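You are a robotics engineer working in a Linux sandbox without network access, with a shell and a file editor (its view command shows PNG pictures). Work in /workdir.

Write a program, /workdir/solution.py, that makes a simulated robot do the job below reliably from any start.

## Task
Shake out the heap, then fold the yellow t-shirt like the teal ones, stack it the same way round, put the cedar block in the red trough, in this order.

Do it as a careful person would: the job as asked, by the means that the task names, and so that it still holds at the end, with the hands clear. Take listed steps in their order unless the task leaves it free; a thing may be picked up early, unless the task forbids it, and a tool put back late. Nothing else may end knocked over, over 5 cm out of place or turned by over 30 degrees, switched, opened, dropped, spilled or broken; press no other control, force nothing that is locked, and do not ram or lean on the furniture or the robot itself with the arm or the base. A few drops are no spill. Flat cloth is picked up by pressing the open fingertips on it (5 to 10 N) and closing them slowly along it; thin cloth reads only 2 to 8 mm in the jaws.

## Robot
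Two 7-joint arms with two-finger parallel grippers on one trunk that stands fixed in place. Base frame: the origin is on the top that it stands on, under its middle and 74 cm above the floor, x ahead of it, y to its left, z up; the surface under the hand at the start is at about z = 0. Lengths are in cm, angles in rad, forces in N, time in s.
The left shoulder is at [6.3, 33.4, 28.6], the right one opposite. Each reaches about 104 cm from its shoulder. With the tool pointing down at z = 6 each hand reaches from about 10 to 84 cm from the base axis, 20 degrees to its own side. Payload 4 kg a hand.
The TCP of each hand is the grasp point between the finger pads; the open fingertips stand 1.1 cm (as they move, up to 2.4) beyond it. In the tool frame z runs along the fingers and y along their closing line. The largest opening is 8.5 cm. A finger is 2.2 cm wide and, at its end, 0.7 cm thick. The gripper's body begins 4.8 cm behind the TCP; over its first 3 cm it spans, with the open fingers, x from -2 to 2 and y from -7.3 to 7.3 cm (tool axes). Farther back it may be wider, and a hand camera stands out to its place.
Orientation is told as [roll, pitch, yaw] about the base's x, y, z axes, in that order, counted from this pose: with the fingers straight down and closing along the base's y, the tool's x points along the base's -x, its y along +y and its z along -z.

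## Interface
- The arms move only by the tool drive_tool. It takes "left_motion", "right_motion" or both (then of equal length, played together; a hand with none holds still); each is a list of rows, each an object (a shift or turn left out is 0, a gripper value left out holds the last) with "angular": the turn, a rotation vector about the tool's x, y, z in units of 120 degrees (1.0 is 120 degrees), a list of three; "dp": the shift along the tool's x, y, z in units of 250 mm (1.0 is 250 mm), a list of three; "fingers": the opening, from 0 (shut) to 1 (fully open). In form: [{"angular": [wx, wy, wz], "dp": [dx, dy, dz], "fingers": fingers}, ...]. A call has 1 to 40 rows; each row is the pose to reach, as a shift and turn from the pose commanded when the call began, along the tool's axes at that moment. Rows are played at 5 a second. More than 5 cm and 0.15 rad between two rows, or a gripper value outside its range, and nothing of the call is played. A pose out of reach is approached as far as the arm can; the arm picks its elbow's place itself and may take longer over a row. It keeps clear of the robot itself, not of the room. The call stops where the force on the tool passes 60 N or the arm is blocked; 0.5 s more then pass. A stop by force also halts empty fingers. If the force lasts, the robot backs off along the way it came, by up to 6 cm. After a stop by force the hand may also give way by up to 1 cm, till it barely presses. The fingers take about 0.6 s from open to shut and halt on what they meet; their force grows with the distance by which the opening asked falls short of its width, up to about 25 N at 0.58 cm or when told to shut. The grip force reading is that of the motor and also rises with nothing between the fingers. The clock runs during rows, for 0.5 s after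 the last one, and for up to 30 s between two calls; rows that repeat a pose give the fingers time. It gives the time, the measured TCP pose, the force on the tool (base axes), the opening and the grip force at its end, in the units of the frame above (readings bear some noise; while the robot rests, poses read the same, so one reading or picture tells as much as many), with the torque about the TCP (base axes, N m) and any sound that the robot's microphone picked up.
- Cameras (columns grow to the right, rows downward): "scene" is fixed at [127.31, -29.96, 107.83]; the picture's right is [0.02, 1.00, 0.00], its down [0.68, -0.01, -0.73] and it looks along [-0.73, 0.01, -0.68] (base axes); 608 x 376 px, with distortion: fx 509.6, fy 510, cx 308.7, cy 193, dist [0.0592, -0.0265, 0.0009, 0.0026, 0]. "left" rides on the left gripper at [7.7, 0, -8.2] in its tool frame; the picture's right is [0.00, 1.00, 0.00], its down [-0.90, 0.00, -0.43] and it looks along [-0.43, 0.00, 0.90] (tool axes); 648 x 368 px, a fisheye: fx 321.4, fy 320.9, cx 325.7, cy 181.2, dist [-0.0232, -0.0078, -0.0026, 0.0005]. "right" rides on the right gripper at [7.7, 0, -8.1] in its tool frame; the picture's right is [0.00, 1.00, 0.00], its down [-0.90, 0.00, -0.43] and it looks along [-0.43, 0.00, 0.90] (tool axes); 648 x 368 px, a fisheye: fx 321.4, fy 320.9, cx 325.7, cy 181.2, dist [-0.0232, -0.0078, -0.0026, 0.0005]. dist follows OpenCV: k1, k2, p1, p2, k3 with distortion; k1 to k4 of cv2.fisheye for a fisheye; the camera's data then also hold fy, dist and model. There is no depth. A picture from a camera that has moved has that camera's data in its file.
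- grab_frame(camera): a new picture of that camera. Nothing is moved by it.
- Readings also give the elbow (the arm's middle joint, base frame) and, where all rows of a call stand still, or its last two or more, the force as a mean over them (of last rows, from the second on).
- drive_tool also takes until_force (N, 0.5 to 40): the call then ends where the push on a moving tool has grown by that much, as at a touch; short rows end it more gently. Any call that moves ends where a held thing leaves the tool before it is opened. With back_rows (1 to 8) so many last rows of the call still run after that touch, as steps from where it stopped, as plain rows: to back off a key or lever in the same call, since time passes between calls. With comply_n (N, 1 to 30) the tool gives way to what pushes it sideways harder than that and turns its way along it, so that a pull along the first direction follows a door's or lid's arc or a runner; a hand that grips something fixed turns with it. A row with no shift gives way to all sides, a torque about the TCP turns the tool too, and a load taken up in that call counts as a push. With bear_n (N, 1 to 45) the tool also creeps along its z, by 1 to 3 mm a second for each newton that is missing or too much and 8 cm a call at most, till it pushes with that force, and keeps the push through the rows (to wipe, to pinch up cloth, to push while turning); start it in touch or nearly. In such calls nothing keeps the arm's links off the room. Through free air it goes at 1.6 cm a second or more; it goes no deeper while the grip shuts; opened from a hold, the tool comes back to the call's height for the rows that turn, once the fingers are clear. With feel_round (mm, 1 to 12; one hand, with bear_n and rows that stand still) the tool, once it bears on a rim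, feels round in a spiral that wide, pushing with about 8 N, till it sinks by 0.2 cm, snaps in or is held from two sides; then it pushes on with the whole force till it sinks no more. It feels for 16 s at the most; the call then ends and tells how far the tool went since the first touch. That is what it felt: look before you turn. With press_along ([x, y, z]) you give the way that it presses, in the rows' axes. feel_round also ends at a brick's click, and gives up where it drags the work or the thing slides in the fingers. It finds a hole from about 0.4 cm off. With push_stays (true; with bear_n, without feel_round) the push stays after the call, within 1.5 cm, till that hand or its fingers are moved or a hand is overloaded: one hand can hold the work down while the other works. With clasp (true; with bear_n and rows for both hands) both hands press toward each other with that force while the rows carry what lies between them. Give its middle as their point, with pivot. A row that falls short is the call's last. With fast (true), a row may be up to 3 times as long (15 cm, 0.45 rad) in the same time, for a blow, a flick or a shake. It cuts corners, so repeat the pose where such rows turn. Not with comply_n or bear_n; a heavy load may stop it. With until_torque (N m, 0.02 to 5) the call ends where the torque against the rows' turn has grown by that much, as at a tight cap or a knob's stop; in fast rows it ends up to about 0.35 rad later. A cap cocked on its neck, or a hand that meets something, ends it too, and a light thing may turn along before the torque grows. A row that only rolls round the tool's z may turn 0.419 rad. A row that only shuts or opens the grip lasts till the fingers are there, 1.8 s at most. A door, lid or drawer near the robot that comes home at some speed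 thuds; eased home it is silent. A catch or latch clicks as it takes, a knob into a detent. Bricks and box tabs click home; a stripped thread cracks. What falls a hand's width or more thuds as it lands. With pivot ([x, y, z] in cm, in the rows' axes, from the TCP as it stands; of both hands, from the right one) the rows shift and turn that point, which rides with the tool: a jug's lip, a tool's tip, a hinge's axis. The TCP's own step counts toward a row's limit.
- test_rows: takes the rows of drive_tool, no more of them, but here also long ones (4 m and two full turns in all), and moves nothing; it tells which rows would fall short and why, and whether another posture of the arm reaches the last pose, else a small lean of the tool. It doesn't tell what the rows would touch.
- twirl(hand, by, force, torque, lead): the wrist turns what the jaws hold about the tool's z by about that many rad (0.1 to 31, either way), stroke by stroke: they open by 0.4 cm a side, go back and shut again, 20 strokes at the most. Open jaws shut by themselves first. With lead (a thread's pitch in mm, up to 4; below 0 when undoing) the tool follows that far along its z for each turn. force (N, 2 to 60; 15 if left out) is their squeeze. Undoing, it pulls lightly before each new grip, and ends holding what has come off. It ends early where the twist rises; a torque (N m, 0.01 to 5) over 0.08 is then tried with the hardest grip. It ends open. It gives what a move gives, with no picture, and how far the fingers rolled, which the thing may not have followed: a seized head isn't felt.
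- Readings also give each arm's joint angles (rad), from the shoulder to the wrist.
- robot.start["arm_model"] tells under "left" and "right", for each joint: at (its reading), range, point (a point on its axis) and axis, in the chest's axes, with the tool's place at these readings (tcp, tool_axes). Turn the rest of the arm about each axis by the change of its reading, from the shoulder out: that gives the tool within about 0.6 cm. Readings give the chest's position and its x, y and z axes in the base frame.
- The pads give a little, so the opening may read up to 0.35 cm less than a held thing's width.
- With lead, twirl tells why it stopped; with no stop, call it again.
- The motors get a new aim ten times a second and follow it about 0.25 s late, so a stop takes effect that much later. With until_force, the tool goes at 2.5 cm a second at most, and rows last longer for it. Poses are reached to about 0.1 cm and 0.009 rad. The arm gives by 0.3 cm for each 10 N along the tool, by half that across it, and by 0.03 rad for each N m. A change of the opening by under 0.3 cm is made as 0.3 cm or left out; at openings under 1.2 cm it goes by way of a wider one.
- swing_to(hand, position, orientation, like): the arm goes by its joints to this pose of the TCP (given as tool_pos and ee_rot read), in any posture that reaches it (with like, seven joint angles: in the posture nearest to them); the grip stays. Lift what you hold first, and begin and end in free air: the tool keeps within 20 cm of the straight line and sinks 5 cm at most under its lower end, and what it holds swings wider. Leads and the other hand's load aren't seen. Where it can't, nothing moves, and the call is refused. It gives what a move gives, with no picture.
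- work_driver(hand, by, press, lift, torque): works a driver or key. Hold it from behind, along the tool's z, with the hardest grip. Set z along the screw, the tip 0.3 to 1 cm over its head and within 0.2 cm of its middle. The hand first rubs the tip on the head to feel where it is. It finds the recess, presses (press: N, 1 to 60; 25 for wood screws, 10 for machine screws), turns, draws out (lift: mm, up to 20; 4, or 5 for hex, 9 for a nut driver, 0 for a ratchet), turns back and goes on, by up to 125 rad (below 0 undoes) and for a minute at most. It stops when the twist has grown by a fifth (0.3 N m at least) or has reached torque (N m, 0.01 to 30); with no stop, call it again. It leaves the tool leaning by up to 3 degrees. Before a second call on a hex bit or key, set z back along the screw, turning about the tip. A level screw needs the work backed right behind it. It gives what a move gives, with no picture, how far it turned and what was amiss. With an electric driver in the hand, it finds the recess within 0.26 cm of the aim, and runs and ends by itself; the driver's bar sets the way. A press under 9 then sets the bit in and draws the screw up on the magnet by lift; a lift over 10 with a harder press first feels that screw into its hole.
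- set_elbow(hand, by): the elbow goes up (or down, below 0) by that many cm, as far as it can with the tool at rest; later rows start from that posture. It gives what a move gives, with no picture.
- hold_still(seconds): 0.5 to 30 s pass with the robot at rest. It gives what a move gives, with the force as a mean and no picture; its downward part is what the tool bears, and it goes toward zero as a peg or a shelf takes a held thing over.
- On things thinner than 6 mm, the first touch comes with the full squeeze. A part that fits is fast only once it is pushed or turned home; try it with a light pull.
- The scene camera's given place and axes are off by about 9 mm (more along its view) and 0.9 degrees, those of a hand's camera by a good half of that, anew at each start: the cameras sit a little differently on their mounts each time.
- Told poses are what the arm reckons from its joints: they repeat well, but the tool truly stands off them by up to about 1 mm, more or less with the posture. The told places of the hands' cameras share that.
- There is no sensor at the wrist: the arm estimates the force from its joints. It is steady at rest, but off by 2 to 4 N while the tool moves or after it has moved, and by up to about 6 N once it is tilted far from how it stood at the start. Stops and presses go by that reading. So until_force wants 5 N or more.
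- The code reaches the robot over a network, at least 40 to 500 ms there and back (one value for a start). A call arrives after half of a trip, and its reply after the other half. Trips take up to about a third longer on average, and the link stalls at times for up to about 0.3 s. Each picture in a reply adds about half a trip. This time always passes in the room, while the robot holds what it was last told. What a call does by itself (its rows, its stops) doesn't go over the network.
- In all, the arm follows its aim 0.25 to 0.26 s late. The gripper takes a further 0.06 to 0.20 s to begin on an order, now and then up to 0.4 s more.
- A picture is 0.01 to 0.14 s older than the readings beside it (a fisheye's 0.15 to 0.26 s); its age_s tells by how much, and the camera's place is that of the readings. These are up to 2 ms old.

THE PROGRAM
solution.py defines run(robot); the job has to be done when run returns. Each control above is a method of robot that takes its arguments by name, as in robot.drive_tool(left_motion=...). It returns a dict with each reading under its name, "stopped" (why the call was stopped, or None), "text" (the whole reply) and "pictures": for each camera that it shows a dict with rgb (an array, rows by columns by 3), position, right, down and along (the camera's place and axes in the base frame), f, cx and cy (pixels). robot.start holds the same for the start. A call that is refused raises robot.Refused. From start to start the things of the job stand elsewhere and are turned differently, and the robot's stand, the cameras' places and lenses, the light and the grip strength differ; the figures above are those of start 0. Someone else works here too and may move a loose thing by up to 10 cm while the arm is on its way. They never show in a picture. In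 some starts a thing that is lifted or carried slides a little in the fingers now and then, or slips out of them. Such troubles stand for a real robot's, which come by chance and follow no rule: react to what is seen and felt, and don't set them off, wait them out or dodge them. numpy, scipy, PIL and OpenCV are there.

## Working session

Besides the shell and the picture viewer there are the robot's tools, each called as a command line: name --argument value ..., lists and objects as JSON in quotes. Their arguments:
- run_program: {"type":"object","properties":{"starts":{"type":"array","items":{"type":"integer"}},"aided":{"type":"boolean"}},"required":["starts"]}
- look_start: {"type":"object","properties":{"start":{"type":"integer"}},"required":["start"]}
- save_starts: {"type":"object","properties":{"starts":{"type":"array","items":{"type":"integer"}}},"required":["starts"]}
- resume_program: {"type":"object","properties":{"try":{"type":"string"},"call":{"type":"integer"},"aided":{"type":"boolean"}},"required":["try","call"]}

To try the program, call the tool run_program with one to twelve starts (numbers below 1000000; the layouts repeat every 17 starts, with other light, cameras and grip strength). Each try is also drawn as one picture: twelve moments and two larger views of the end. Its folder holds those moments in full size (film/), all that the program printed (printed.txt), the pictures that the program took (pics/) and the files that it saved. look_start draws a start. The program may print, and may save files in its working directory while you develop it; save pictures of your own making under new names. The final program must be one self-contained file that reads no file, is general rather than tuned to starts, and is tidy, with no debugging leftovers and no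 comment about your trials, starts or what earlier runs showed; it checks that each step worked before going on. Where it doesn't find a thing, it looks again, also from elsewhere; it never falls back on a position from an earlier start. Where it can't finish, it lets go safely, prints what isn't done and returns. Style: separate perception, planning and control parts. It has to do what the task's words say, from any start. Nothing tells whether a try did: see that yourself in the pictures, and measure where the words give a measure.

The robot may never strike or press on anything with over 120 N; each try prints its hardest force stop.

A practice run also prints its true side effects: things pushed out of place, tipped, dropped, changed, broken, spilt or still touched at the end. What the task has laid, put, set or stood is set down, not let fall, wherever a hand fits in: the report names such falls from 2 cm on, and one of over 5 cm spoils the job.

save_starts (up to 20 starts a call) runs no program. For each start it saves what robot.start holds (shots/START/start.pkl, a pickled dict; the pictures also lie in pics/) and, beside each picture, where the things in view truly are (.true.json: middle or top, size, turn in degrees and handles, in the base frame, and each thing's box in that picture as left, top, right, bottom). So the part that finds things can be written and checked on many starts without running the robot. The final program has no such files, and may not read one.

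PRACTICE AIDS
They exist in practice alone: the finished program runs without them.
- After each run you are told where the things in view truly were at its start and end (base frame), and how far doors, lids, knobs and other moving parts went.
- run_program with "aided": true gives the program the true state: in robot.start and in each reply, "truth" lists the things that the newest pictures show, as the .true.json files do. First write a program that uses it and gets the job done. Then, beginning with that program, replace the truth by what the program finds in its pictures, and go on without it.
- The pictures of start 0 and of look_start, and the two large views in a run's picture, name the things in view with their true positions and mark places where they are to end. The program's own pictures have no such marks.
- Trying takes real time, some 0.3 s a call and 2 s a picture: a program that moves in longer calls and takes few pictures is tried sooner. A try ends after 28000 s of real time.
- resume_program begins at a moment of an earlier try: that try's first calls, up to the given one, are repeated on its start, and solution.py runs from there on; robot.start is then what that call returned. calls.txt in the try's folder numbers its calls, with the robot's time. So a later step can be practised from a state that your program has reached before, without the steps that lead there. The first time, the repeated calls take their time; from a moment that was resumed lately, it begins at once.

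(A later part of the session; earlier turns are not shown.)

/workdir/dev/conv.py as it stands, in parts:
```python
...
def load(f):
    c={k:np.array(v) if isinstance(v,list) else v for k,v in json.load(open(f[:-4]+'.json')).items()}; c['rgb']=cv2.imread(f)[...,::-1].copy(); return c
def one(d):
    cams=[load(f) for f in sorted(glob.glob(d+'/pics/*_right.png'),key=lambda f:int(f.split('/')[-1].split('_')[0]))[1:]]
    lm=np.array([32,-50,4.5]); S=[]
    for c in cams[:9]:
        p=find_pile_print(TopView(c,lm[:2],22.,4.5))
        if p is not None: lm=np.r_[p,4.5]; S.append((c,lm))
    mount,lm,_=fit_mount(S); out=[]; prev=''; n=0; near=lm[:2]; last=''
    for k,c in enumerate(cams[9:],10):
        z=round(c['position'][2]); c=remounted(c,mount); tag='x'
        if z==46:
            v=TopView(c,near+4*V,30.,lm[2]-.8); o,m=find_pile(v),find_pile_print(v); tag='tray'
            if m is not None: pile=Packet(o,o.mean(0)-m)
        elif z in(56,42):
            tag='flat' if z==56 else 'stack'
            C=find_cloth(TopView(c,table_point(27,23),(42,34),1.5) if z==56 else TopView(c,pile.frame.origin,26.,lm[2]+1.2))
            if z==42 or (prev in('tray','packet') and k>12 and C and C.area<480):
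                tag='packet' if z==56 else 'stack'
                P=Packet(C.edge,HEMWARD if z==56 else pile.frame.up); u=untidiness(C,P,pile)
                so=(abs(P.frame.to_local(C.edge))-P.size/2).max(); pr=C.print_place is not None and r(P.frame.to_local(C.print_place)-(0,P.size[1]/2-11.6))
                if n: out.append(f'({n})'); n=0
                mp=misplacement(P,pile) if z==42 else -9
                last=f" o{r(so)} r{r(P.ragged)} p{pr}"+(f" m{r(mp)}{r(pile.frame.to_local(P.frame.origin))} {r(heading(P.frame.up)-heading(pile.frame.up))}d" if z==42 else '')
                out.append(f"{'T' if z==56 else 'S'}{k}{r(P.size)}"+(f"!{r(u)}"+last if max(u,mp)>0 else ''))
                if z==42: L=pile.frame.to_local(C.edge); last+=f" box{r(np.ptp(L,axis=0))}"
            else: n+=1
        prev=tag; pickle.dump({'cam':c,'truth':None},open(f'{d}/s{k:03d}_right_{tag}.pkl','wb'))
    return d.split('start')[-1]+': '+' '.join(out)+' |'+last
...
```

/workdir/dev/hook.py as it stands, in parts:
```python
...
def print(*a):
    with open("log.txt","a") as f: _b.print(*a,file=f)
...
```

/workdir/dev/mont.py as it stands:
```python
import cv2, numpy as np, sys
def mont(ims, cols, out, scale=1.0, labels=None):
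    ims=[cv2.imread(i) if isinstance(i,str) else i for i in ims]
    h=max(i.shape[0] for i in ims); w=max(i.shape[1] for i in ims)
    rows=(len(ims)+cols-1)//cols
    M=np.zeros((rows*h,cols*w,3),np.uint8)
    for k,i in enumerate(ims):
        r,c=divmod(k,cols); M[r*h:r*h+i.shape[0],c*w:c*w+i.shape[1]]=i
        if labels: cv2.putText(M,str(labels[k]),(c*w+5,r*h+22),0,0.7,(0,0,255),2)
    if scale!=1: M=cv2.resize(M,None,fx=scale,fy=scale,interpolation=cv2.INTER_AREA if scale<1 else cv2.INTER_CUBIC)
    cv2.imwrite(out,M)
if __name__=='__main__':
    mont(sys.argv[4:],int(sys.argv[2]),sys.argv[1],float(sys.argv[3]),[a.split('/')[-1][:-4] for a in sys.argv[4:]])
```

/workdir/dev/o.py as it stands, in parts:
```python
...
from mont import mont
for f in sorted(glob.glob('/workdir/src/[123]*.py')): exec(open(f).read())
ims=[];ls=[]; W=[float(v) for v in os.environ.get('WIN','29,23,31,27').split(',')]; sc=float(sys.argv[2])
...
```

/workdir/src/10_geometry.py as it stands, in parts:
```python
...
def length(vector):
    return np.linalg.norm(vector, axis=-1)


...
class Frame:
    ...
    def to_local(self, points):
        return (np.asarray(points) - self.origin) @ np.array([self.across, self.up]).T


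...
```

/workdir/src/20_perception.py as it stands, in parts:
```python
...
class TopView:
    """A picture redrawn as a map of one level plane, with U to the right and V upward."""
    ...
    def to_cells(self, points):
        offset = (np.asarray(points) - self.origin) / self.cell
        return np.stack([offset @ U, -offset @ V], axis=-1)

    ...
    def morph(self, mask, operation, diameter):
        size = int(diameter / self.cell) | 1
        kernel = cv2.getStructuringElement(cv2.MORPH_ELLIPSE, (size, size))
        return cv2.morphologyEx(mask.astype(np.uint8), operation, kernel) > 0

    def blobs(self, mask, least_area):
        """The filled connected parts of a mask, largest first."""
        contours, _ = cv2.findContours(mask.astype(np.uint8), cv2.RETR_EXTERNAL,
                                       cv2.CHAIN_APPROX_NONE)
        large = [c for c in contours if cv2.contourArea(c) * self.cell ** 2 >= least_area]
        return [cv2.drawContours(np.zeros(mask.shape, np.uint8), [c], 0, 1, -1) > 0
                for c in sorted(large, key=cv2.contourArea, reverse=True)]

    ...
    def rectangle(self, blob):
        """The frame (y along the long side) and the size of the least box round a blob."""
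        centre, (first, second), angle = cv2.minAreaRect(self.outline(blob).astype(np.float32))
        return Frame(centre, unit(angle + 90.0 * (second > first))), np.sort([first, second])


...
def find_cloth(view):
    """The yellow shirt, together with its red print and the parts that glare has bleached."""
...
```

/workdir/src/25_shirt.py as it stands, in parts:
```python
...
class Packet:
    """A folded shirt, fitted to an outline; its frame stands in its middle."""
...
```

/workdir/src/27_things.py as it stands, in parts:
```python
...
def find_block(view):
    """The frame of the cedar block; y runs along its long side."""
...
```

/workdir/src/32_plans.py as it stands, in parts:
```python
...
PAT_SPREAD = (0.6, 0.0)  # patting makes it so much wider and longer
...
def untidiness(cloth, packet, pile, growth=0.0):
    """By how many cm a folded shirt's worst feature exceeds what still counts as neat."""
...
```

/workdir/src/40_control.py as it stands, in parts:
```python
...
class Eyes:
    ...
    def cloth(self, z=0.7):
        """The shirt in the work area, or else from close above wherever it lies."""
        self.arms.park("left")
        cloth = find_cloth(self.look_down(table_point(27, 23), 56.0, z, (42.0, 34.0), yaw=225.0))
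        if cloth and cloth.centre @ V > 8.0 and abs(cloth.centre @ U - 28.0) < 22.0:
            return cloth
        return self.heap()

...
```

```bash
cd /workdir; python3 - <<'E'
s=open('dev/conv.py').read()
s=s.replace("C and C.area<480):","C and C.area<480 and (prev=='tray' or C.print_place is not None and np.ptp(C.edge,axis=0).max()<28)):").replace("u=untidiness(C,P,pile)","u=untidiness(C,P,pile,PAT_SPREAD if z==56 else 0)")
open('dev/conv.py','w').write(s)
E
python3 dev/conv.py runs/024*; WIN=59,-10,14,14 Z=5.6 python3 dev/o.py 6 1.3 $(for d in runs/024*; do ls $d/*_stack.pkl | tail -1; done)
```

```text
124: (9) T21[17.4,19.8] S22[17.3,18.9] S23[18.0,19.5] | o0.4 r0.8 p[-0.5,-0.2] m-1.0[-0.4,0.2] 1.9d box[18.8,20.0]
125: (6) T18[16.4,20.2] S19[15.9,19.3]!0.6 o1.2 r1.7 p[0.2,0.1] m-0.5[0.1,0.1] 1.7d S20[16.1,19.9]!0.3 o0.9 r1.7 p[0.1,-0.1] m-0.7[-0.0,0.1] 1.1d S21[16.2,20.0]!0.2 o1.0 r1.8 p[0.0,-0.1] m-0.9[0.0,0.1] 0.4d (9) T33[16.3,20.9] S34[16.2,19.3]!0.2 o0.5 r1.1 p[0.3,0.3] m-0.8[0.0,0.3] 1.4d S35[16.7,20.2] | o0.3 r0.8 p[-0.0,0.2] m-0.9[0.0,0.5] 2.2d box[17.4,20.7]
126: (6) T18[18.6,20.5]!0.3 o0.6 r1.2 p[-0.8,-0.4] T19[18.7,20.6]!0.3 o0.6 r1.2 p[-0.8,-0.5] (9) T30[17.9,19.0] S31[18.5,18.6]!0.0 o1.1 r1.1 p[-1.0,0.4] m-0.3[-0.2,-0.6] -1.7d S32[18.9,19.2]!0.0 o1.0 r1.2 p[0.1,0.3] m-0.9[-0.2,-0.6] 0.1d S33[19.0,19.2]!0.1 o1.0 r1.2 p[0.1,0.3] m-0.8[-0.2,-0.6] 0.4d (13) T49[17.7,19.7] S50[17.7,18.5]!0.1 o0.5 r0.9 p[-0.2,-0.1] m-0.5[0.5,0.1] 3.2d S51[18.1,19.6] | o0.4 r1.0 p[0.0,-0.6] m-0.5[0.4,0.5] 4.2d box[18.8,20.1]
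127: (10) T22[17.9,20.2] S23[18.2,19.8]!0.5 o1.6 r1.6 p[-1.2,-0.2] m-1.0[0.4,0.2] 1.5d S24[18.9,20.6]!0.2 o1.3 r1.2 p[-1.2,-0.9] m-0.6[0.1,0.5] 2.5d S25[18.9,20.7]!0.1 o1.2 r1.4 p[-1.2,-0.9] m-0.6[0.1,0.5] 2.9d (9) T37[18.0,19.8] S38[18.0,19.7] S39[18.6,20.2] | o0.6 r1.3 p[-0.2,-0.5] m-0.7[-0.4,0.1] 1.9d box[19.6,20.7]
128: (17) T29[18.0,20.8] S30[19.6,20.0]!0.7 o1.1 r2.0 p[1.0,-0.4] m0.1[-0.1,-0.6] 5.1d S31[20.1,20.6]!1.2 o0.8 r2.0 p[1.7,-0.4] m0.5[-0.3,-0.6] 4.3d S32[20.1,20.5]!1.2 o0.8 r2.0 p[1.7,-0.4] m0.4[-0.2,-0.6] 4.3d (10) T45[19.0,19.9]!0.7 o0.4 r1.7 p[-2.1,-0.1] T46[19.0,20.1]!0.7 o0.4 r1.7 p[-2.1,-0.3] (9) T57[17.0,20.0] S58[16.7,19.4] S59[17.1,20.1] | o0.4 r0.8 p[-0.9,-0.3] m-1.5[0.0,0.1] 0.1d box[17.7,20.5]
129: (37) T49[16.2,19.0]!1.0 o0.8 r1.2 p[0.0,2.5] T50[16.2,19.1]!1.0 o0.7 r1.3 p[0.0,2.5] (11) T63[16.8,19.2] S64[17.0,18.7]!0.1 o1.0 r1.0 p[0.0,0.2] m-0.5[0.3,0.0] 2.8d S65[17.6,19.5] | o0.8 r0.8 p[0.1,0.0] m-0.8[0.1,0.1] 4.1d box[19.1,20.0]
130: (10) T22[16.7,19.2] S23[16.2,18.2]!0.4 o0.5 r1.8 p[0.2,0.1] m-0.5[0.1,0.1] 2.1d S24[16.8,19.2]!0.2 o0.4 r1.9 p[0.1,-0.2] m-1.2[0.1,0.2] -0.1d S25[16.8,19.2]!0.3 o0.4 r2.0 p[0.1,-0.2] m-1.1[0.2,0.2] -0.2d | o0.4 r2.0 p[0.1,-0.2] m-1.1[0.2,0.2] -0.2d box[17.4,19.7]
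131: (7) T19[16.5,20.3] S20[16.1,19.5]!0.4 o0.5 r0.8 p[-0.1,-0.1] m-0.2[0.2,-0.1] 3.1d S21[16.7,20.1] | o0.6 r1.0 p[-0.3,-0.5] m-0.4[0.3,0.0] 2.8d box[17.5,21.1]
132: (10) T22[17.0,20.3]!0.6 o1.7 r2.2 p[-1.0,0.1] T23[17.0,20.2]!0.7 o1.8 r2.1 p[-1.0,0.1] (13) T38[17.9,20.6] S39[18.4,18.5]!0.1 o0.6 r0.7 p[-0.9,0.5] m-0.4[0.3,0.4] 1.9d S40[18.8,19.8] | o0.6 r0.8 p[-0.8,-0.0] m-0.7[0.3,0.8] 1.3d box[19.8,20.1]
133: (21) T33[16.5,19.5] S34[16.3,18.8]!0.0 o0.6 r1.2 p[-0.4,-0.4] m-0.6[-0.3,0.2] 1.5d S35[16.9,19.4] | o0.4 r1.0 p[-0.7,-0.4] m-0.8[-0.4,0.1] 1.6d box[17.5,20.2]
134: (24) T36[16.7,20.8] T37[16.2,20.6] S38[16.4,19.2]!0.0 o0.7 r0.7 p[0.4,0.3] m-0.6[0.3,0.5] 1.9d S39[17.2,19.9] | o0.2 r0.6 p[0.2,0.1] m-0.9[0.4,0.7] 1.4d box[17.5,20.5]
135: (12) T24[16.6,19.5] S25[16.7,18.2]!0.5 o0.6 r0.7 p[-0.6,-0.5] m-0.7[0.0,0.2] -0.2d S26[17.3,19.4] | o0.4 r0.8 p[-0.7,-0.7] m-0.7[-0.1,0.6] 0.8d box[18.0,19.9]
```

View /workdir/dev/m0.png

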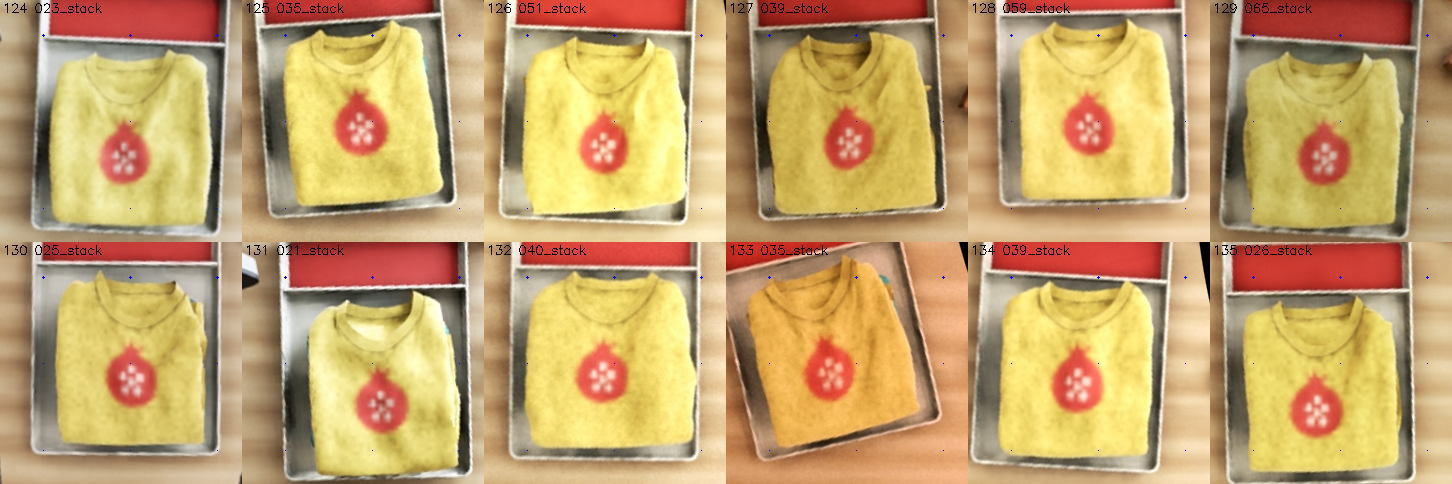

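```bash
cd /workdir; for s in 129 131; do awk '{printf "%s ", substr($4,1,1) sprintf("%.0f",$2-p); p=$2; if($4=="grab_frame") printf "#%s\n",$1}' runs/024_start$s/calls.txt | tail -10 | tr '\n' '|'; echo; ls runs/024_start$s/*_x.pkl | wc -l; done; RAW=1 OUT=dev/m1.png python3 dev/o.py 5 0.45 $(ls runs/024_start129/*_x.pkl | tail -6 | head -5) $(ls runs/024_start131/*_x.pkl | tail -5); WIN=30,22,34,30 FIT=1 python3 dev/o.py 9 0.36 $(ls runs/024_start129/s*_flat.pkl | head -35)
```

```text
s4 d9 d9 d4 s4 g0 #644|s5 g0 #646|g0 #647|s6 g0 #649|s4 d1 g0 #652|d2 d2 d4 s5 d1 g0 #658|s6 g0 #660|s3 d1 g0 #663|d2 d2 d3 d2 d3 s3 d1 g0 #671|s3 
7
s4 d9 d9 d4 s5 g0 #140|s5 g0 #142|g0 #143|s4 g0 #145|s3 d1 g0 #148|d2 d2 d2 d3 s3 d1 g0 #155|s5 g0 #157|s3 d1 g0 #160|d2 d2 d3 d2 d3 s4 d1 g0 #168|s3 
7
```

View /workdir/dev/m1.png

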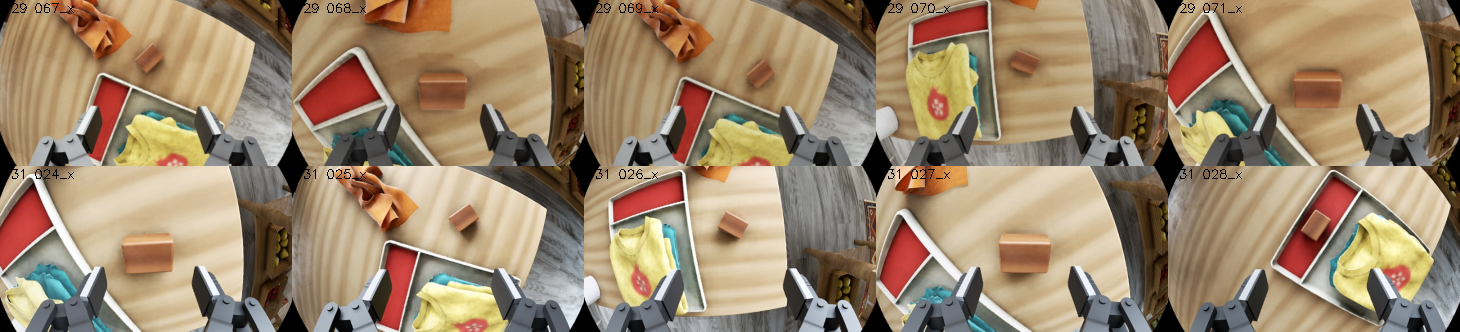

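View /workdir/dev/m0.png

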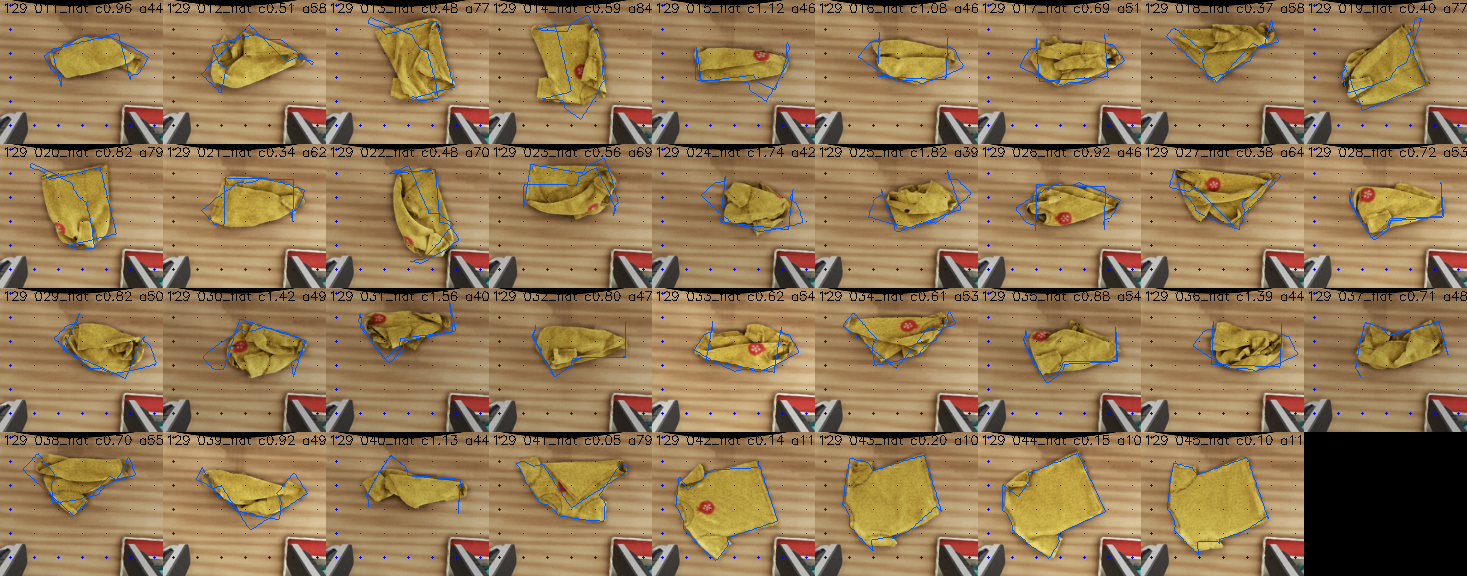

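```bash
cd /workdir; md5sum solution.py runs/024_start124/solution.py; grep -n -E "open\(|pickle|truth|import |print\(" solution.py
```

```text
73604d72313294f40807970c4137a793  solution.py
73604d72313294f40807970c4137a793  runs/024_start124/solution.py
6:from collections import namedtuple
7:from contextlib import suppress
8:from itertools import chain, combinations_with_replacement, product
10:import cv2
11:import numpy as np
12:from scipy import ndimage, optimize
13:from scipy.spatial import cKDTree
14:from scipy.spatial.transform import Rotation
424:def find_pile_print(view):
1098:                place = find_pile_print(view)
1113:            outline, mark = find_pile(view), find_pile_print(view)
1323:        print("A step failed:", failure)
1442:                print("A step failed:", failure)
1462:        print("Not done:", "; ".join(name for _, name in to_do))
```

run_program --starts '[136,137,138,139,140]' --aided false

```text
start 136: the program ran to its end; ended at 1277 s after 419 calls; force stops 0; side effects: none; picture: runs/025_start136/film.png
truly, at the start (base frame, cm): yellow t-shirt middle [9.9, -18.3, 3.0], its own corners (two of the hem, then the upper outer ends) [[12.6, -13.1, 0.2], [17.9, -17.0, 0.2], [15.9, -23.7, 0.2], [6.3, -18.2, 0.1]], the middle of its top edge [13.7, -21.8, 3.8], 21% lying open; cedar block middle [54.4, -55.9, 1.2], turned 173.0 degrees; red trough top [46.8, -35.9, 0.4], turned -50.0 degrees; folded teal t-shirt middle [34.6, -46.7, 3.4], turned -49.0 degrees; folded teal t-shirt middle [34.6, -46.0, 1.4], turned -51.0 degrees; drawer tray middle [37.6, -43.7, 0.9], turned -50.0 degrees
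truly, at the end (base frame, cm): yellow t-shirt middle [33.3, -47.2, 5.6], its own corners (two of the hem, then the upper outer ends) [[38.6, -40.5, 5.2], [41.6, -48.3, 5.2], [32.4, -46.0, 5.0], [30.1, -44.3, 5.6]], the middle of its top edge [41.3, -40.7, 4.6], 29% lying open; cedar block middle [46.9, -35.9, 1.6], turned -140.0 degrees; red trough top [46.8, -35.9, 0.4], turned -50.0 degrees; folded teal t-shirt middle [34.6, -46.7, 3.4], turned -49.0 degrees; drawer tray middle [37.6, -43.7, 0.9], turned -50.0 degrees; folded teal t-shirt middle [34.6, -46.0, 1.4], turned -51.0 degrees; orange napkin middle [69.7, -45.9, 1.8], its own corners [[69.0, -43.9, 0.1], [78.8, -40.4, 0.1], [62.8, -51.3, 4.0], [59.1, -54.5, 0.1]], 22% lying open
A step failed: the shirt does not lie neatly on the pile
A step failed: the shirt does not lie neatly on the pile

start 137: the program ran to its end; ended at 541 s after 191 calls; force stops 0; side effects: none; picture: runs/025_start137/film.png
truly, at the start (base frame, cm): yellow t-shirt middle [11.1, -18.0, 3.5], its own corners (two of the hem, then the upper outer ends) [[15.8, -10.2, 1.5], [9.0, -15.2, 0.2], [1.0, -17.8, 0.1], [20.2, -21.5, 0.4]], the middle of its top edge [7.9, -26.9, 0.4], 22% lying open; cedar block middle [55.5, -59.1, 1.2], turned 116.0 degrees; red trough top [44.3, -35.5, 0.4], turned -42.0 degrees; folded teal t-shirt middle [33.6, -48.0, 3.4], turned -41.0 degrees; folded teal t-shirt middle [33.6, -47.1, 1.4], turned -43.0 degrees; drawer tray middle [36.2, -44.5, 0.9], turned -42.0 degrees; orange napkin middle [69.7, -45.9, 1.8], its own corners [[69.0, -43.9, 0.1], [78.8, -40.4, 0.1], [62.8, -51.3, 4.0], [59.1, -54.5, 0.1]], 22% lying open
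truly, at the end (base frame, cm): yellow t-shirt middle [32.9, -49.3, 5.6], its own corners (two of the hem, then the upper outer ends) [[35.7, -42.3, 5.0], [40.4, -47.6, 5.4], [33.8, -52.4, 5.3], [34.7, -50.0, 6.0]], the middle of its top edge [40.8, -41.4, 4.6], 28% lying open; cedar block middle [44.6, -35.6, 1.6], turned 137.0 degrees; red trough top [44.3, -35.5, 0.4], turned -42.0 degrees; folded teal t-shirt middle [33.6, -48.0, 3.4], turned -41.0 degrees; drawer tray middle [36.2, -44.5, 0.9], turned -42.0 degrees; folded teal t-shirt middle [33.6, -47.1, 1.4], turned -43.0 degrees; orange napkin middle [69.7, -45.9, 1.8], its own corners [[69.0, -43.9, 0.1], [78.8, -40.4, 0.1], [62.8, -51.3, 4.0], [59.1, -54.5, 0.1]], 22% lying open

start 138: the program ran to its end; ended at 635 s after 216 calls; force stops 0; side effects: none; picture: runs/025_start138/film.png
truly, at the start (base frame, cm): yellow t-shirt middle [9.9, -18.3, 3.0], its own corners (two of the hem, then the upper outer ends) [[12.6, -13.1, 0.2], [17.9, -17.0, 0.2], [15.9, -23.7, 0.2], [6.3, -18.2, 0.1]], the middle of its top edge [13.7, -21.8, 3.8], 21% lying open; cedar block middle [48.9, -64.8, 1.2], turned 130.0 degrees; red trough top [46.2, -36.3, 0.4], turned -49.0 degrees; folded teal t-shirt middle [34.1, -47.4, 3.4], turned -48.0 degrees; folded teal t-shirt middle [34.2, -46.7, 1.4], turned -50.0 degrees; drawer tray middle [37.1, -44.3, 0.9], turned -49.0 degrees; creased napkin middle [81.8, 16.8, 14.0], its own corners [[101.6, 16.4, 14.0], [83.7, 35.4, 14.0], [64.0, 17.6, 14.2], [81.8, -1.3, 14.0]], 100% lying open; ironing board middle [74.3, 24.7, -30.1], turned 135.0 degrees; orange napkin middle [69.7, -45.9, 1.8], its own corners [[69.0, -43.9, 0.1], [78.8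, -40.4, 0.1], [62.8, -51.3, 4.0], [59.1, -54.5, 0.1]], 22% lying open
truly, at the end (base frame, cm): yellow t-shirt middle [33.6, -48.1, 5.6], its own corners (two of the hem, then the upper outer ends) [[35.7, -40.3, 5.1], [41.5, -48.1, 5.6], [33.8, -45.5, 5.0], [33.9, -49.8, 5.5]], the middle of its top edge [42.1, -41.5, 4.6], 30% lying open; cedar block middle [45.9, -36.5, 1.6], turned -50.0 degrees; red trough top [46.2, -36.3, 0.4], turned -49.0 degrees; folded teal t-shirt middle [34.1, -47.4, 3.4], turned -48.0 degrees; drawer tray middle [37.1, -44.3, 0.9], turned -49.0 degrees; folded teal t-shirt middle [34.2, -46.7, 1.4], turned -50.0 degrees; orange napkin middle [69.7, -45.9, 1.8], its own corners [[69.0, -43.9, 0.1], [78.8, -40.4, 0.1], [62.8, -51.3, 4.0], [59.1, -54.5, 0.1]], 22% lying open
A step failed: the block is not in the fingers

start 139: the program ran to its end; ended at 585 s after 182 calls; force stops 0; side effects: none; picture: runs/025_start139/film.png
truly, at the start (base frame, cm): yellow t-shirt middle [9.9, -18.3, 3.0], its own corners (two of the hem, then the upper outer ends) [[12.6, -13.1, 0.2], [17.9, -17.0, 0.2], [15.9, -23.7, 0.2], [6.3, -18.2, 0.1]], the middle of its top edge [13.7, -21.8, 3.8], 21% lying open; cedar block middle [54.1, -59.8, 1.2], turned 126.0 degrees; red trough top [43.7, -36.4, 0.4], turned -43.0 degrees; folded teal t-shirt middle [32.8, -48.7, 3.4], turned -42.0 degrees; folded teal t-shirt middle [32.9, -47.9, 1.4], turned -44.0 degrees; drawer tray middle [35.5, -45.3, 0.9], turned -43.0 degrees; orange napkin middle [69.7, -45.9, 1.8], its own corners [[69.0, -43.9, 0.1], [78.8, -40.4, 0.1], [62.8, -51.3, 4.0], [59.1, -54.5, 0.1]], 22% lying open
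truly, at the end (base frame, cm): yellow t-shirt middle [32.1, -49.4, 5.6], its own corners (two of the hem, then the upper outer ends) [[35.0, -41.4, 5.4], [38.8, -46.8, 5.6], [30.0, -47.6, 5.2], [34.3, -51.3, 6.0]], the middle of its top edge [38.9, -41.6, 4.6], 27% lying open; cedar block middle [43.6, -36.6, 1.6], turned 137.0 degrees; red trough top [43.7, -36.4, 0.4], turned -43.0 degrees; folded teal t-shirt middle [32.8, -48.7, 3.4], turned -42.0 degrees; drawer tray middle [35.5, -45.3, 0.9], turned -43.0 degrees; folded teal t-shirt middle [32.9, -47.9, 1.4], turned -44.0 degrees; orange napkin middle [69.7, -45.9, 1.8], its own corners [[69.0, -43.9, 0.1], [78.8, -40.4, 0.1], [62.8, -51.3, 4.0], [59.1, -54.5, 0.1]], 22% lying open

start 140: the program ran to its end; ended at 437 s after 151 calls; force stops 0; side effects: none; picture: runs/025_start140/film.png
truly, at the start (base frame, cm): yellow t-shirt middle [9.9, -18.3, 3.0], its own corners (two of the hem, then the upper outer ends) [[12.6, -13.1, 0.2], [17.9, -17.0, 0.2], [15.9, -23.7, 0.2], [6.3, -18.2, 0.1]], the middle of its top edge [13.7, -21.8, 3.8], 21% lying open; cedar block middle [53.6, -62.2, 1.2], turned 120.0 degrees; red trough top [43.8, -36.0, 0.4], turned -38.0 degrees; folded teal t-shirt middle [34.1, -49.1, 3.4], turned -37.0 degrees; folded teal t-shirt middle [33.8, -48.1, 1.4], turned -39.0 degrees; drawer tray middle [36.4, -45.5, 0.9], turned -38.0 degrees; orange napkin middle [69.7, -45.9, 1.8], its own corners [[69.0, -43.9, 0.1], [78.8, -40.4, 0.1], [62.8, -51.3, 4.0], [59.1, -54.5, 0.1]], 22% lying open
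truly, at the end (base frame, cm): yellow t-shirt middle [33.6, -49.9, 5.8], its own corners (two of the hem, then the upper outer ends) [[35.3, -43.2, 5.1], [39.2, -47.4, 5.2], [32.8, -53.0, 6.0], [32.9, -48.2, 5.3]], the middle of its top edge [39.9, -42.0, 4.6], 27% lying open; cedar block middle [43.7, -36.1, 1.6], turned 142.0 degrees; red trough top [43.8, -36.0, 0.4], turned -38.0 degrees; folded teal t-shirt middle [34.1, -49.1, 3.4], turned -37.0 degrees; drawer tray middle [36.4, -45.5, 0.9], turned -38.0 degrees; folded teal t-shirt middle [33.8, -48.1, 1.4], turned -39.0 degrees; orange napkin middle [69.7, -45.9, 1.8], its own corners [[69.0, -43.9, 0.1], [78.8, -40.4, 0.1], [62.8, -51.3, 4.0], [59.1, -54.5, 0.1]], 22% lying open
```

```bash
cd /workdir; md5sum solution.py; python3 dev/conv.py runs/025* | sed -E 's/^([0-9]+:).*\|/\1/'; WIN=59,-10,14,14 Z=5.6 OUT=dev/m1.png python3 dev/o.py 5 1.4 $(for d in runs/025*; do ls $d/*_stack.pkl | tail -1; done); python3 - <<'E'
import cv2,glob,numpy as np
top=cv2.imread('dev/m1.png'); w=top.shape[1]//5
row=np.hstack([cv2.resize(cv2.imread(f)[602:,100:540],(w,int(w*.9)),interpolation=cv2.INTER_AREA) for f in sorted(glob.glob('runs/025*/film.png'))])
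cv2.imwrite('dev/m0.png',np.vstack([top[:,:row.shape[1]],row]))
E
for s in 133 134 138; do echo "$s block looks: $(ls runs/02[45]_start$s/*_x.pkl | wc -l)"; done; for s in 133 134; do awk '{printf "%s", substr($4,1,1); if($4=="grab_frame") printf " "}' runs/024_start$s/calls.txt | cut -c40-; echo; done
```

```text
73604d72313294f40807970c4137a793  solution.py
136: o0.6 r0.8 p[-0.3,-0.9] m-1.0[-0.4,-0.2] -1.2d box[19.0,20.5]
137: o0.5 r1.4 p[-0.0,-1.4] m-1.2[-0.2,-0.1] 2.0d box[18.4,19.8]
138: o0.5 r1.4 p[-0.6,-0.0] m-0.8[-0.1,0.3] 3.0d box[19.7,20.8]
139: o0.4 r1.0 p[-0.6,-0.4] m-1.5[-0.1,0.1] -0.0d box[18.0,20.2]
140: o0.5 r1.5 p[-0.8,0.2] m-0.8[0.1,0.5] -0.8d box[18.0,19.7]
133 block looks: 4
134 block looks: 9
138 block looks: 7
sddddddsdg sddddddsdg sddddddsdg ssddddddddssdg ssddddddddssdg ssdddddddssdg ssdddddddssdg ssdddddddssdg ssdddddddssdg ssddddssdg ssddddssdg ssdddddddsddddsdg sddddddsdg sddddddsdg sddddddsdg ssddddddddssdg ssddddddddssdg ssdddddddssdg ssdddddddssdg ssddddssdg ssddddssdg ssddddsdg ssg ssdddddddssdg sdddsg sg g sg sdg dddddsdg s

sddddddsdg sddddddsdg sddddddsdg ssddddddddssdg sddddddsdg sddddddsdg ssddddddddssdg sddddddsdg ssddddddddssdg ssddddddddssdg ssdddddddssdg ssdddddddssdg ssdddddddssdg ssddddssdg ssddddssdg ssddddddddddsddddsdg sddddddsdg sddddddsdg ssddddddddssdg ssddddddddssdg ssdddddddssdg ssdddddddssdg ssdddddddssdg ssddddssdg ssddddddddddsdg ssg ssdddssdg ssdddddddssdg sdddsg sg g sg sg sg sg sg sg sdg dddddsdg s
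```

View /workdir/dev/m0.png

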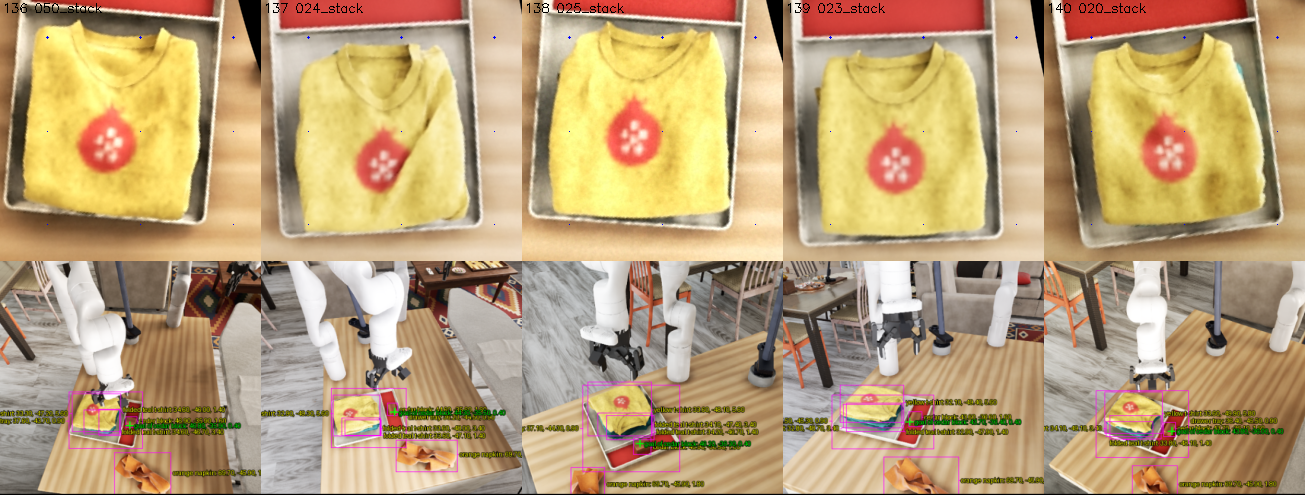

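```bash
cd /workdir; cat > dev/t13.py <<'E'
import sys,pickle,glob,os; sys.path.insert(0,'/workdir/dev')
from mont import mont
for f in sorted(glob.glob('/workdir/src/[123]*.py')): exec(open(f).read())
def pleat(cloth,packet,th):
    view=cloth.view
    shade=np.log(view.rgb[...,:2].mean(axis=2)+4.0)
    slope=ndimage.gaussian_gradient_magnitude(shade,0.2/view.cell)/view.cell
    plain=view.morph(cloth.mask,cv2.MORPH_ERODE,4.0)&~view.morph(cloth.printed,cv2.MORPH_DILATE,2.0)
    plain&=length(packet.frame.to_local(view.xy)-(0,packet.size[1]/2))>7.5
    m=plain&(slope>th)
    return max([view.rectangle(b)[1][1] for b in view.blobs(m,0.3)],default=0.0),m
fs=glob.glob('runs/0[12][901]_*/s*_patted.pkl')
for d in glob.glob('runs/02[345]_*'):
    S=sorted(glob.glob(d+'/s*.pkl')); fs+=[b for a,b in zip(S,S[1:]) if 'stack' in a and 'stack' in b]
R=[]
for f in fs:
    c=find_cloth(TopView(pickle.load(open(f,'rb'))['cam'],(34,-49),26.,5.6)); p=Packet(c.edge,V)
    L=[pleat(c,p,t) for t in (.12,.16,.22)]; o=c.view.rgb.copy(); x,y=c.view.to_cells(c.centre).astype(int)
    o=np.ascontiguousarray(o[y-80:y+80,x-80:x+80,::-1]); cv2.putText(o,f.split('start')[1].split('/')[0]+' '+' '.join(f'{l[0]:.0f}' for l in L),(2,12),0,.42,(255,0,0),1)
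    R.append((L[1][0]+.3*L[0][0],o,[l[0] for l in L]))
R.sort(key=lambda r:-r[0]); print(len(R),np.round(np.percentile([r[2] for r in R],[50,75,90],axis=0),1).tolist()); mont([r[1] for r in R[:18]],9,'dev/m0.png')
E
python3 dev/t13.py; RAW=1 OUT=dev/m1.png python3 dev/o.py 6 0.38 $(ls runs/024_start134/*_x.pkl | sed -n 2,7p); python3 - <<'E'
import glob,pickle
for f in sorted(glob.glob('/workdir/src/[123]*.py')): exec(open(f).read())
for f in sorted(glob.glob('runs/024_start134/*_x.pkl'))[1:7]:
    c=pickle.load(open(f,'rb'))['cam']; v=TopView(c,c['position'][:2],18 if c['position'][2]<35 else 38,2.4); b=find_block(v); m=length(v.xy-(48.5,-63))<1.5
    print(np.round(c['position']),b and np.round(b.origin,1),m.any() and (np.round(np.percentile(v.redness[m],[10,80]),2),np.round(np.percentile(v.warmth[m],[10,90]),2)))
E
```

```text
[ 66. -48.  31.] None False
[ 66. -48.  31.] None False
[ 66. -48.  31.] [ 71.4 -40.8] False
[38. -4. 51.] None False
[ 45. -45.  51.] [ 48.4 -62.2] (array([0.21, 0.3 ]), array([0.01, 0.07]))
[ 48. -63.  31.] [ 48.4 -62.9] (array([0.28, 0.37]), array([0.1 , 0.17]))Traceback (most recent call last):
  File "/workdir/dev/t13.py", line 17, in <module>
    c=find_cloth(TopView(pickle.load(open(f,'rb'))['cam'],(34,-49),26.,5.6)); p=Packet(c.edge,V)
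                                                                                       ^^^^^^
AttributeError: 'NoneType' object has no attribute 'edge'
```

View /workdir/dev/m0.png

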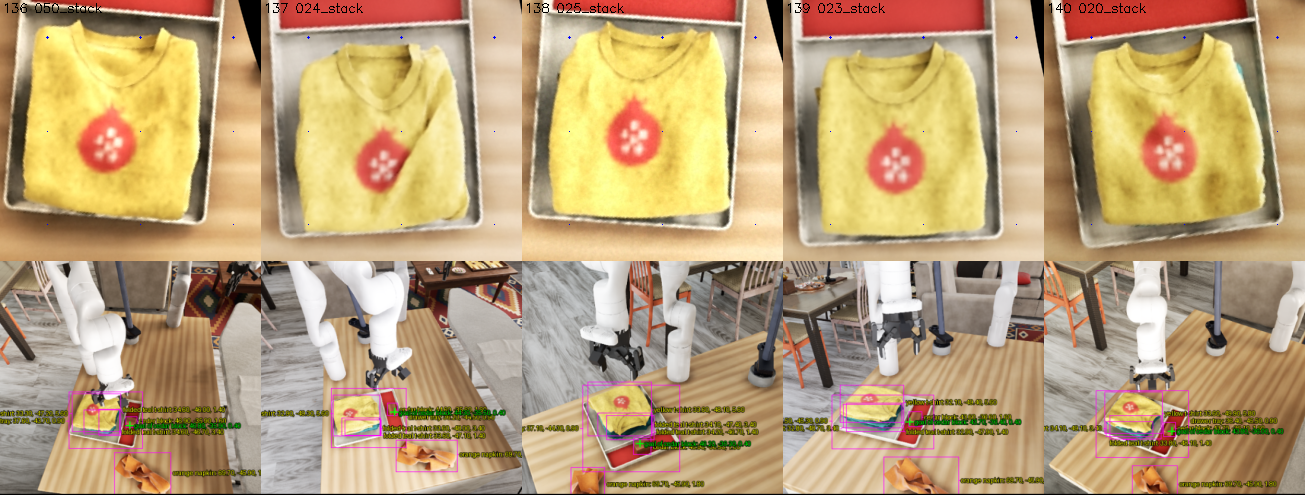

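View /workdir/dev/m1.png

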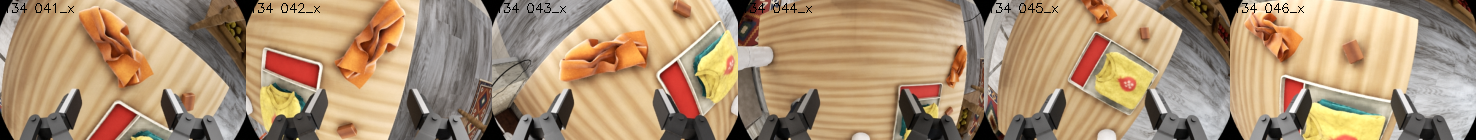

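```bash
cd /workdir; md5sum solution.py dev/final_v2.py; wc -l solution.py src/*; cat dev/t13.py; ls runs | tail -50
```

```text
73604d72313294f40807970c4137a793  solution.py
73604d72313294f40807970c4137a793  dev/final_v2.py
  1463 solution.py
   136 src/10_geometry.py
   146 src/20_perception.py
   131 src/25_shirt.py
    75 src/27_things.py
   167 src/30_reach.py
   254 src/32_plans.py
   249 src/40_control.py
   142 src/45_moves.py
   163 src/50_task.py
  2926 total
import sys,pickle,glob,os; sys.path.insert(0,'/workdir/dev')
from mont import mont
for f in sorted(glob.glob('/workdir/src/[123]*.py')): exec(open(f).read())
def pleat(cloth,packet,th):
    view=cloth.view
    shade=np.log(view.rgb[...,:2].mean(axis=2)+4.0)
    slope=ndimage.gaussian_gradient_magnitude(shade,0.2/view.cell)/view.cell
    plain=view.morph(cloth.mask,cv2.MORPH_ERODE,4.0)&~view.morph(cloth.printed,cv2.MORPH_DILATE,2.0)
    plain&=length(packet.frame.to_local(view.xy)-(0,packet.size[1]/2))>7.5
    m=plain&(slope>th)
    return max([view.rectangle(b)[1][1] for b in view.blobs(m,0.3)],default=0.0),m
fs=glob.glob('runs/0[12][901]_*/s*_patted.pkl')
for d in glob.glob('runs/02[345]_*'):
    S=sorted(glob.glob(d+'/s*.pkl')); fs+=[b for a,b in zip(S,S[1:]) if 'stack' in a and 'stack' in b]
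R=[]
for f in fs:
    c=find_cloth(TopView(pickle.load(open(f,'rb'))['cam'],(34,-49),26.,5.6)); p=Packet(c.edge,V)
    L=[pleat(c,p,t) for t in (.12,.16,.22)]; o=c.view.rgb.copy(); x,y=c.view.to_cells(c.centre).astype(int)
    o=np.ascontiguousarray(o[y-80:y+80,x-80:x+80,::-1]); cv2.putText(o,f.split('start')[1].split('/')[0]+' '+' '.join(f'{l[0]:.0f}' for l in L),(2,12),0,.42,(255,0,0),1)
    R.append((L[1][0]+.3*L[0][0],o,[l[0] for l in L]))
R.sort(key=lambda r:-r[0]); print(len(R),np.round(np.percentile([r[2] for r in R],[50,75,90],axis=0),1).tolist()); mont([r[1] for r in R[:18]],9,'dev/m0.png')
020_start21
020_start22
020_start24
020_start26
020_start29
020_start31
020_start32
020_start33
021_start100
021_start101
021_start102
021_start103
021_start104
021_start105
021_start106
021_start107
021_start108
021_start109
021_start110
021_start111
022_start100
023_start112
023_start113
023_start114
023_start115
023_start116
023_start117
023_start118
023_start119
023_start120
023_start121
023_start122
023_start123
024_start124
024_start125
024_start126
024_start127
024_start128
024_start129
024_start130
024_start131
024_start132
024_start133
024_start134
024_start135
025_start136
025_start137
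025_start138
025_start139
025_start140
```

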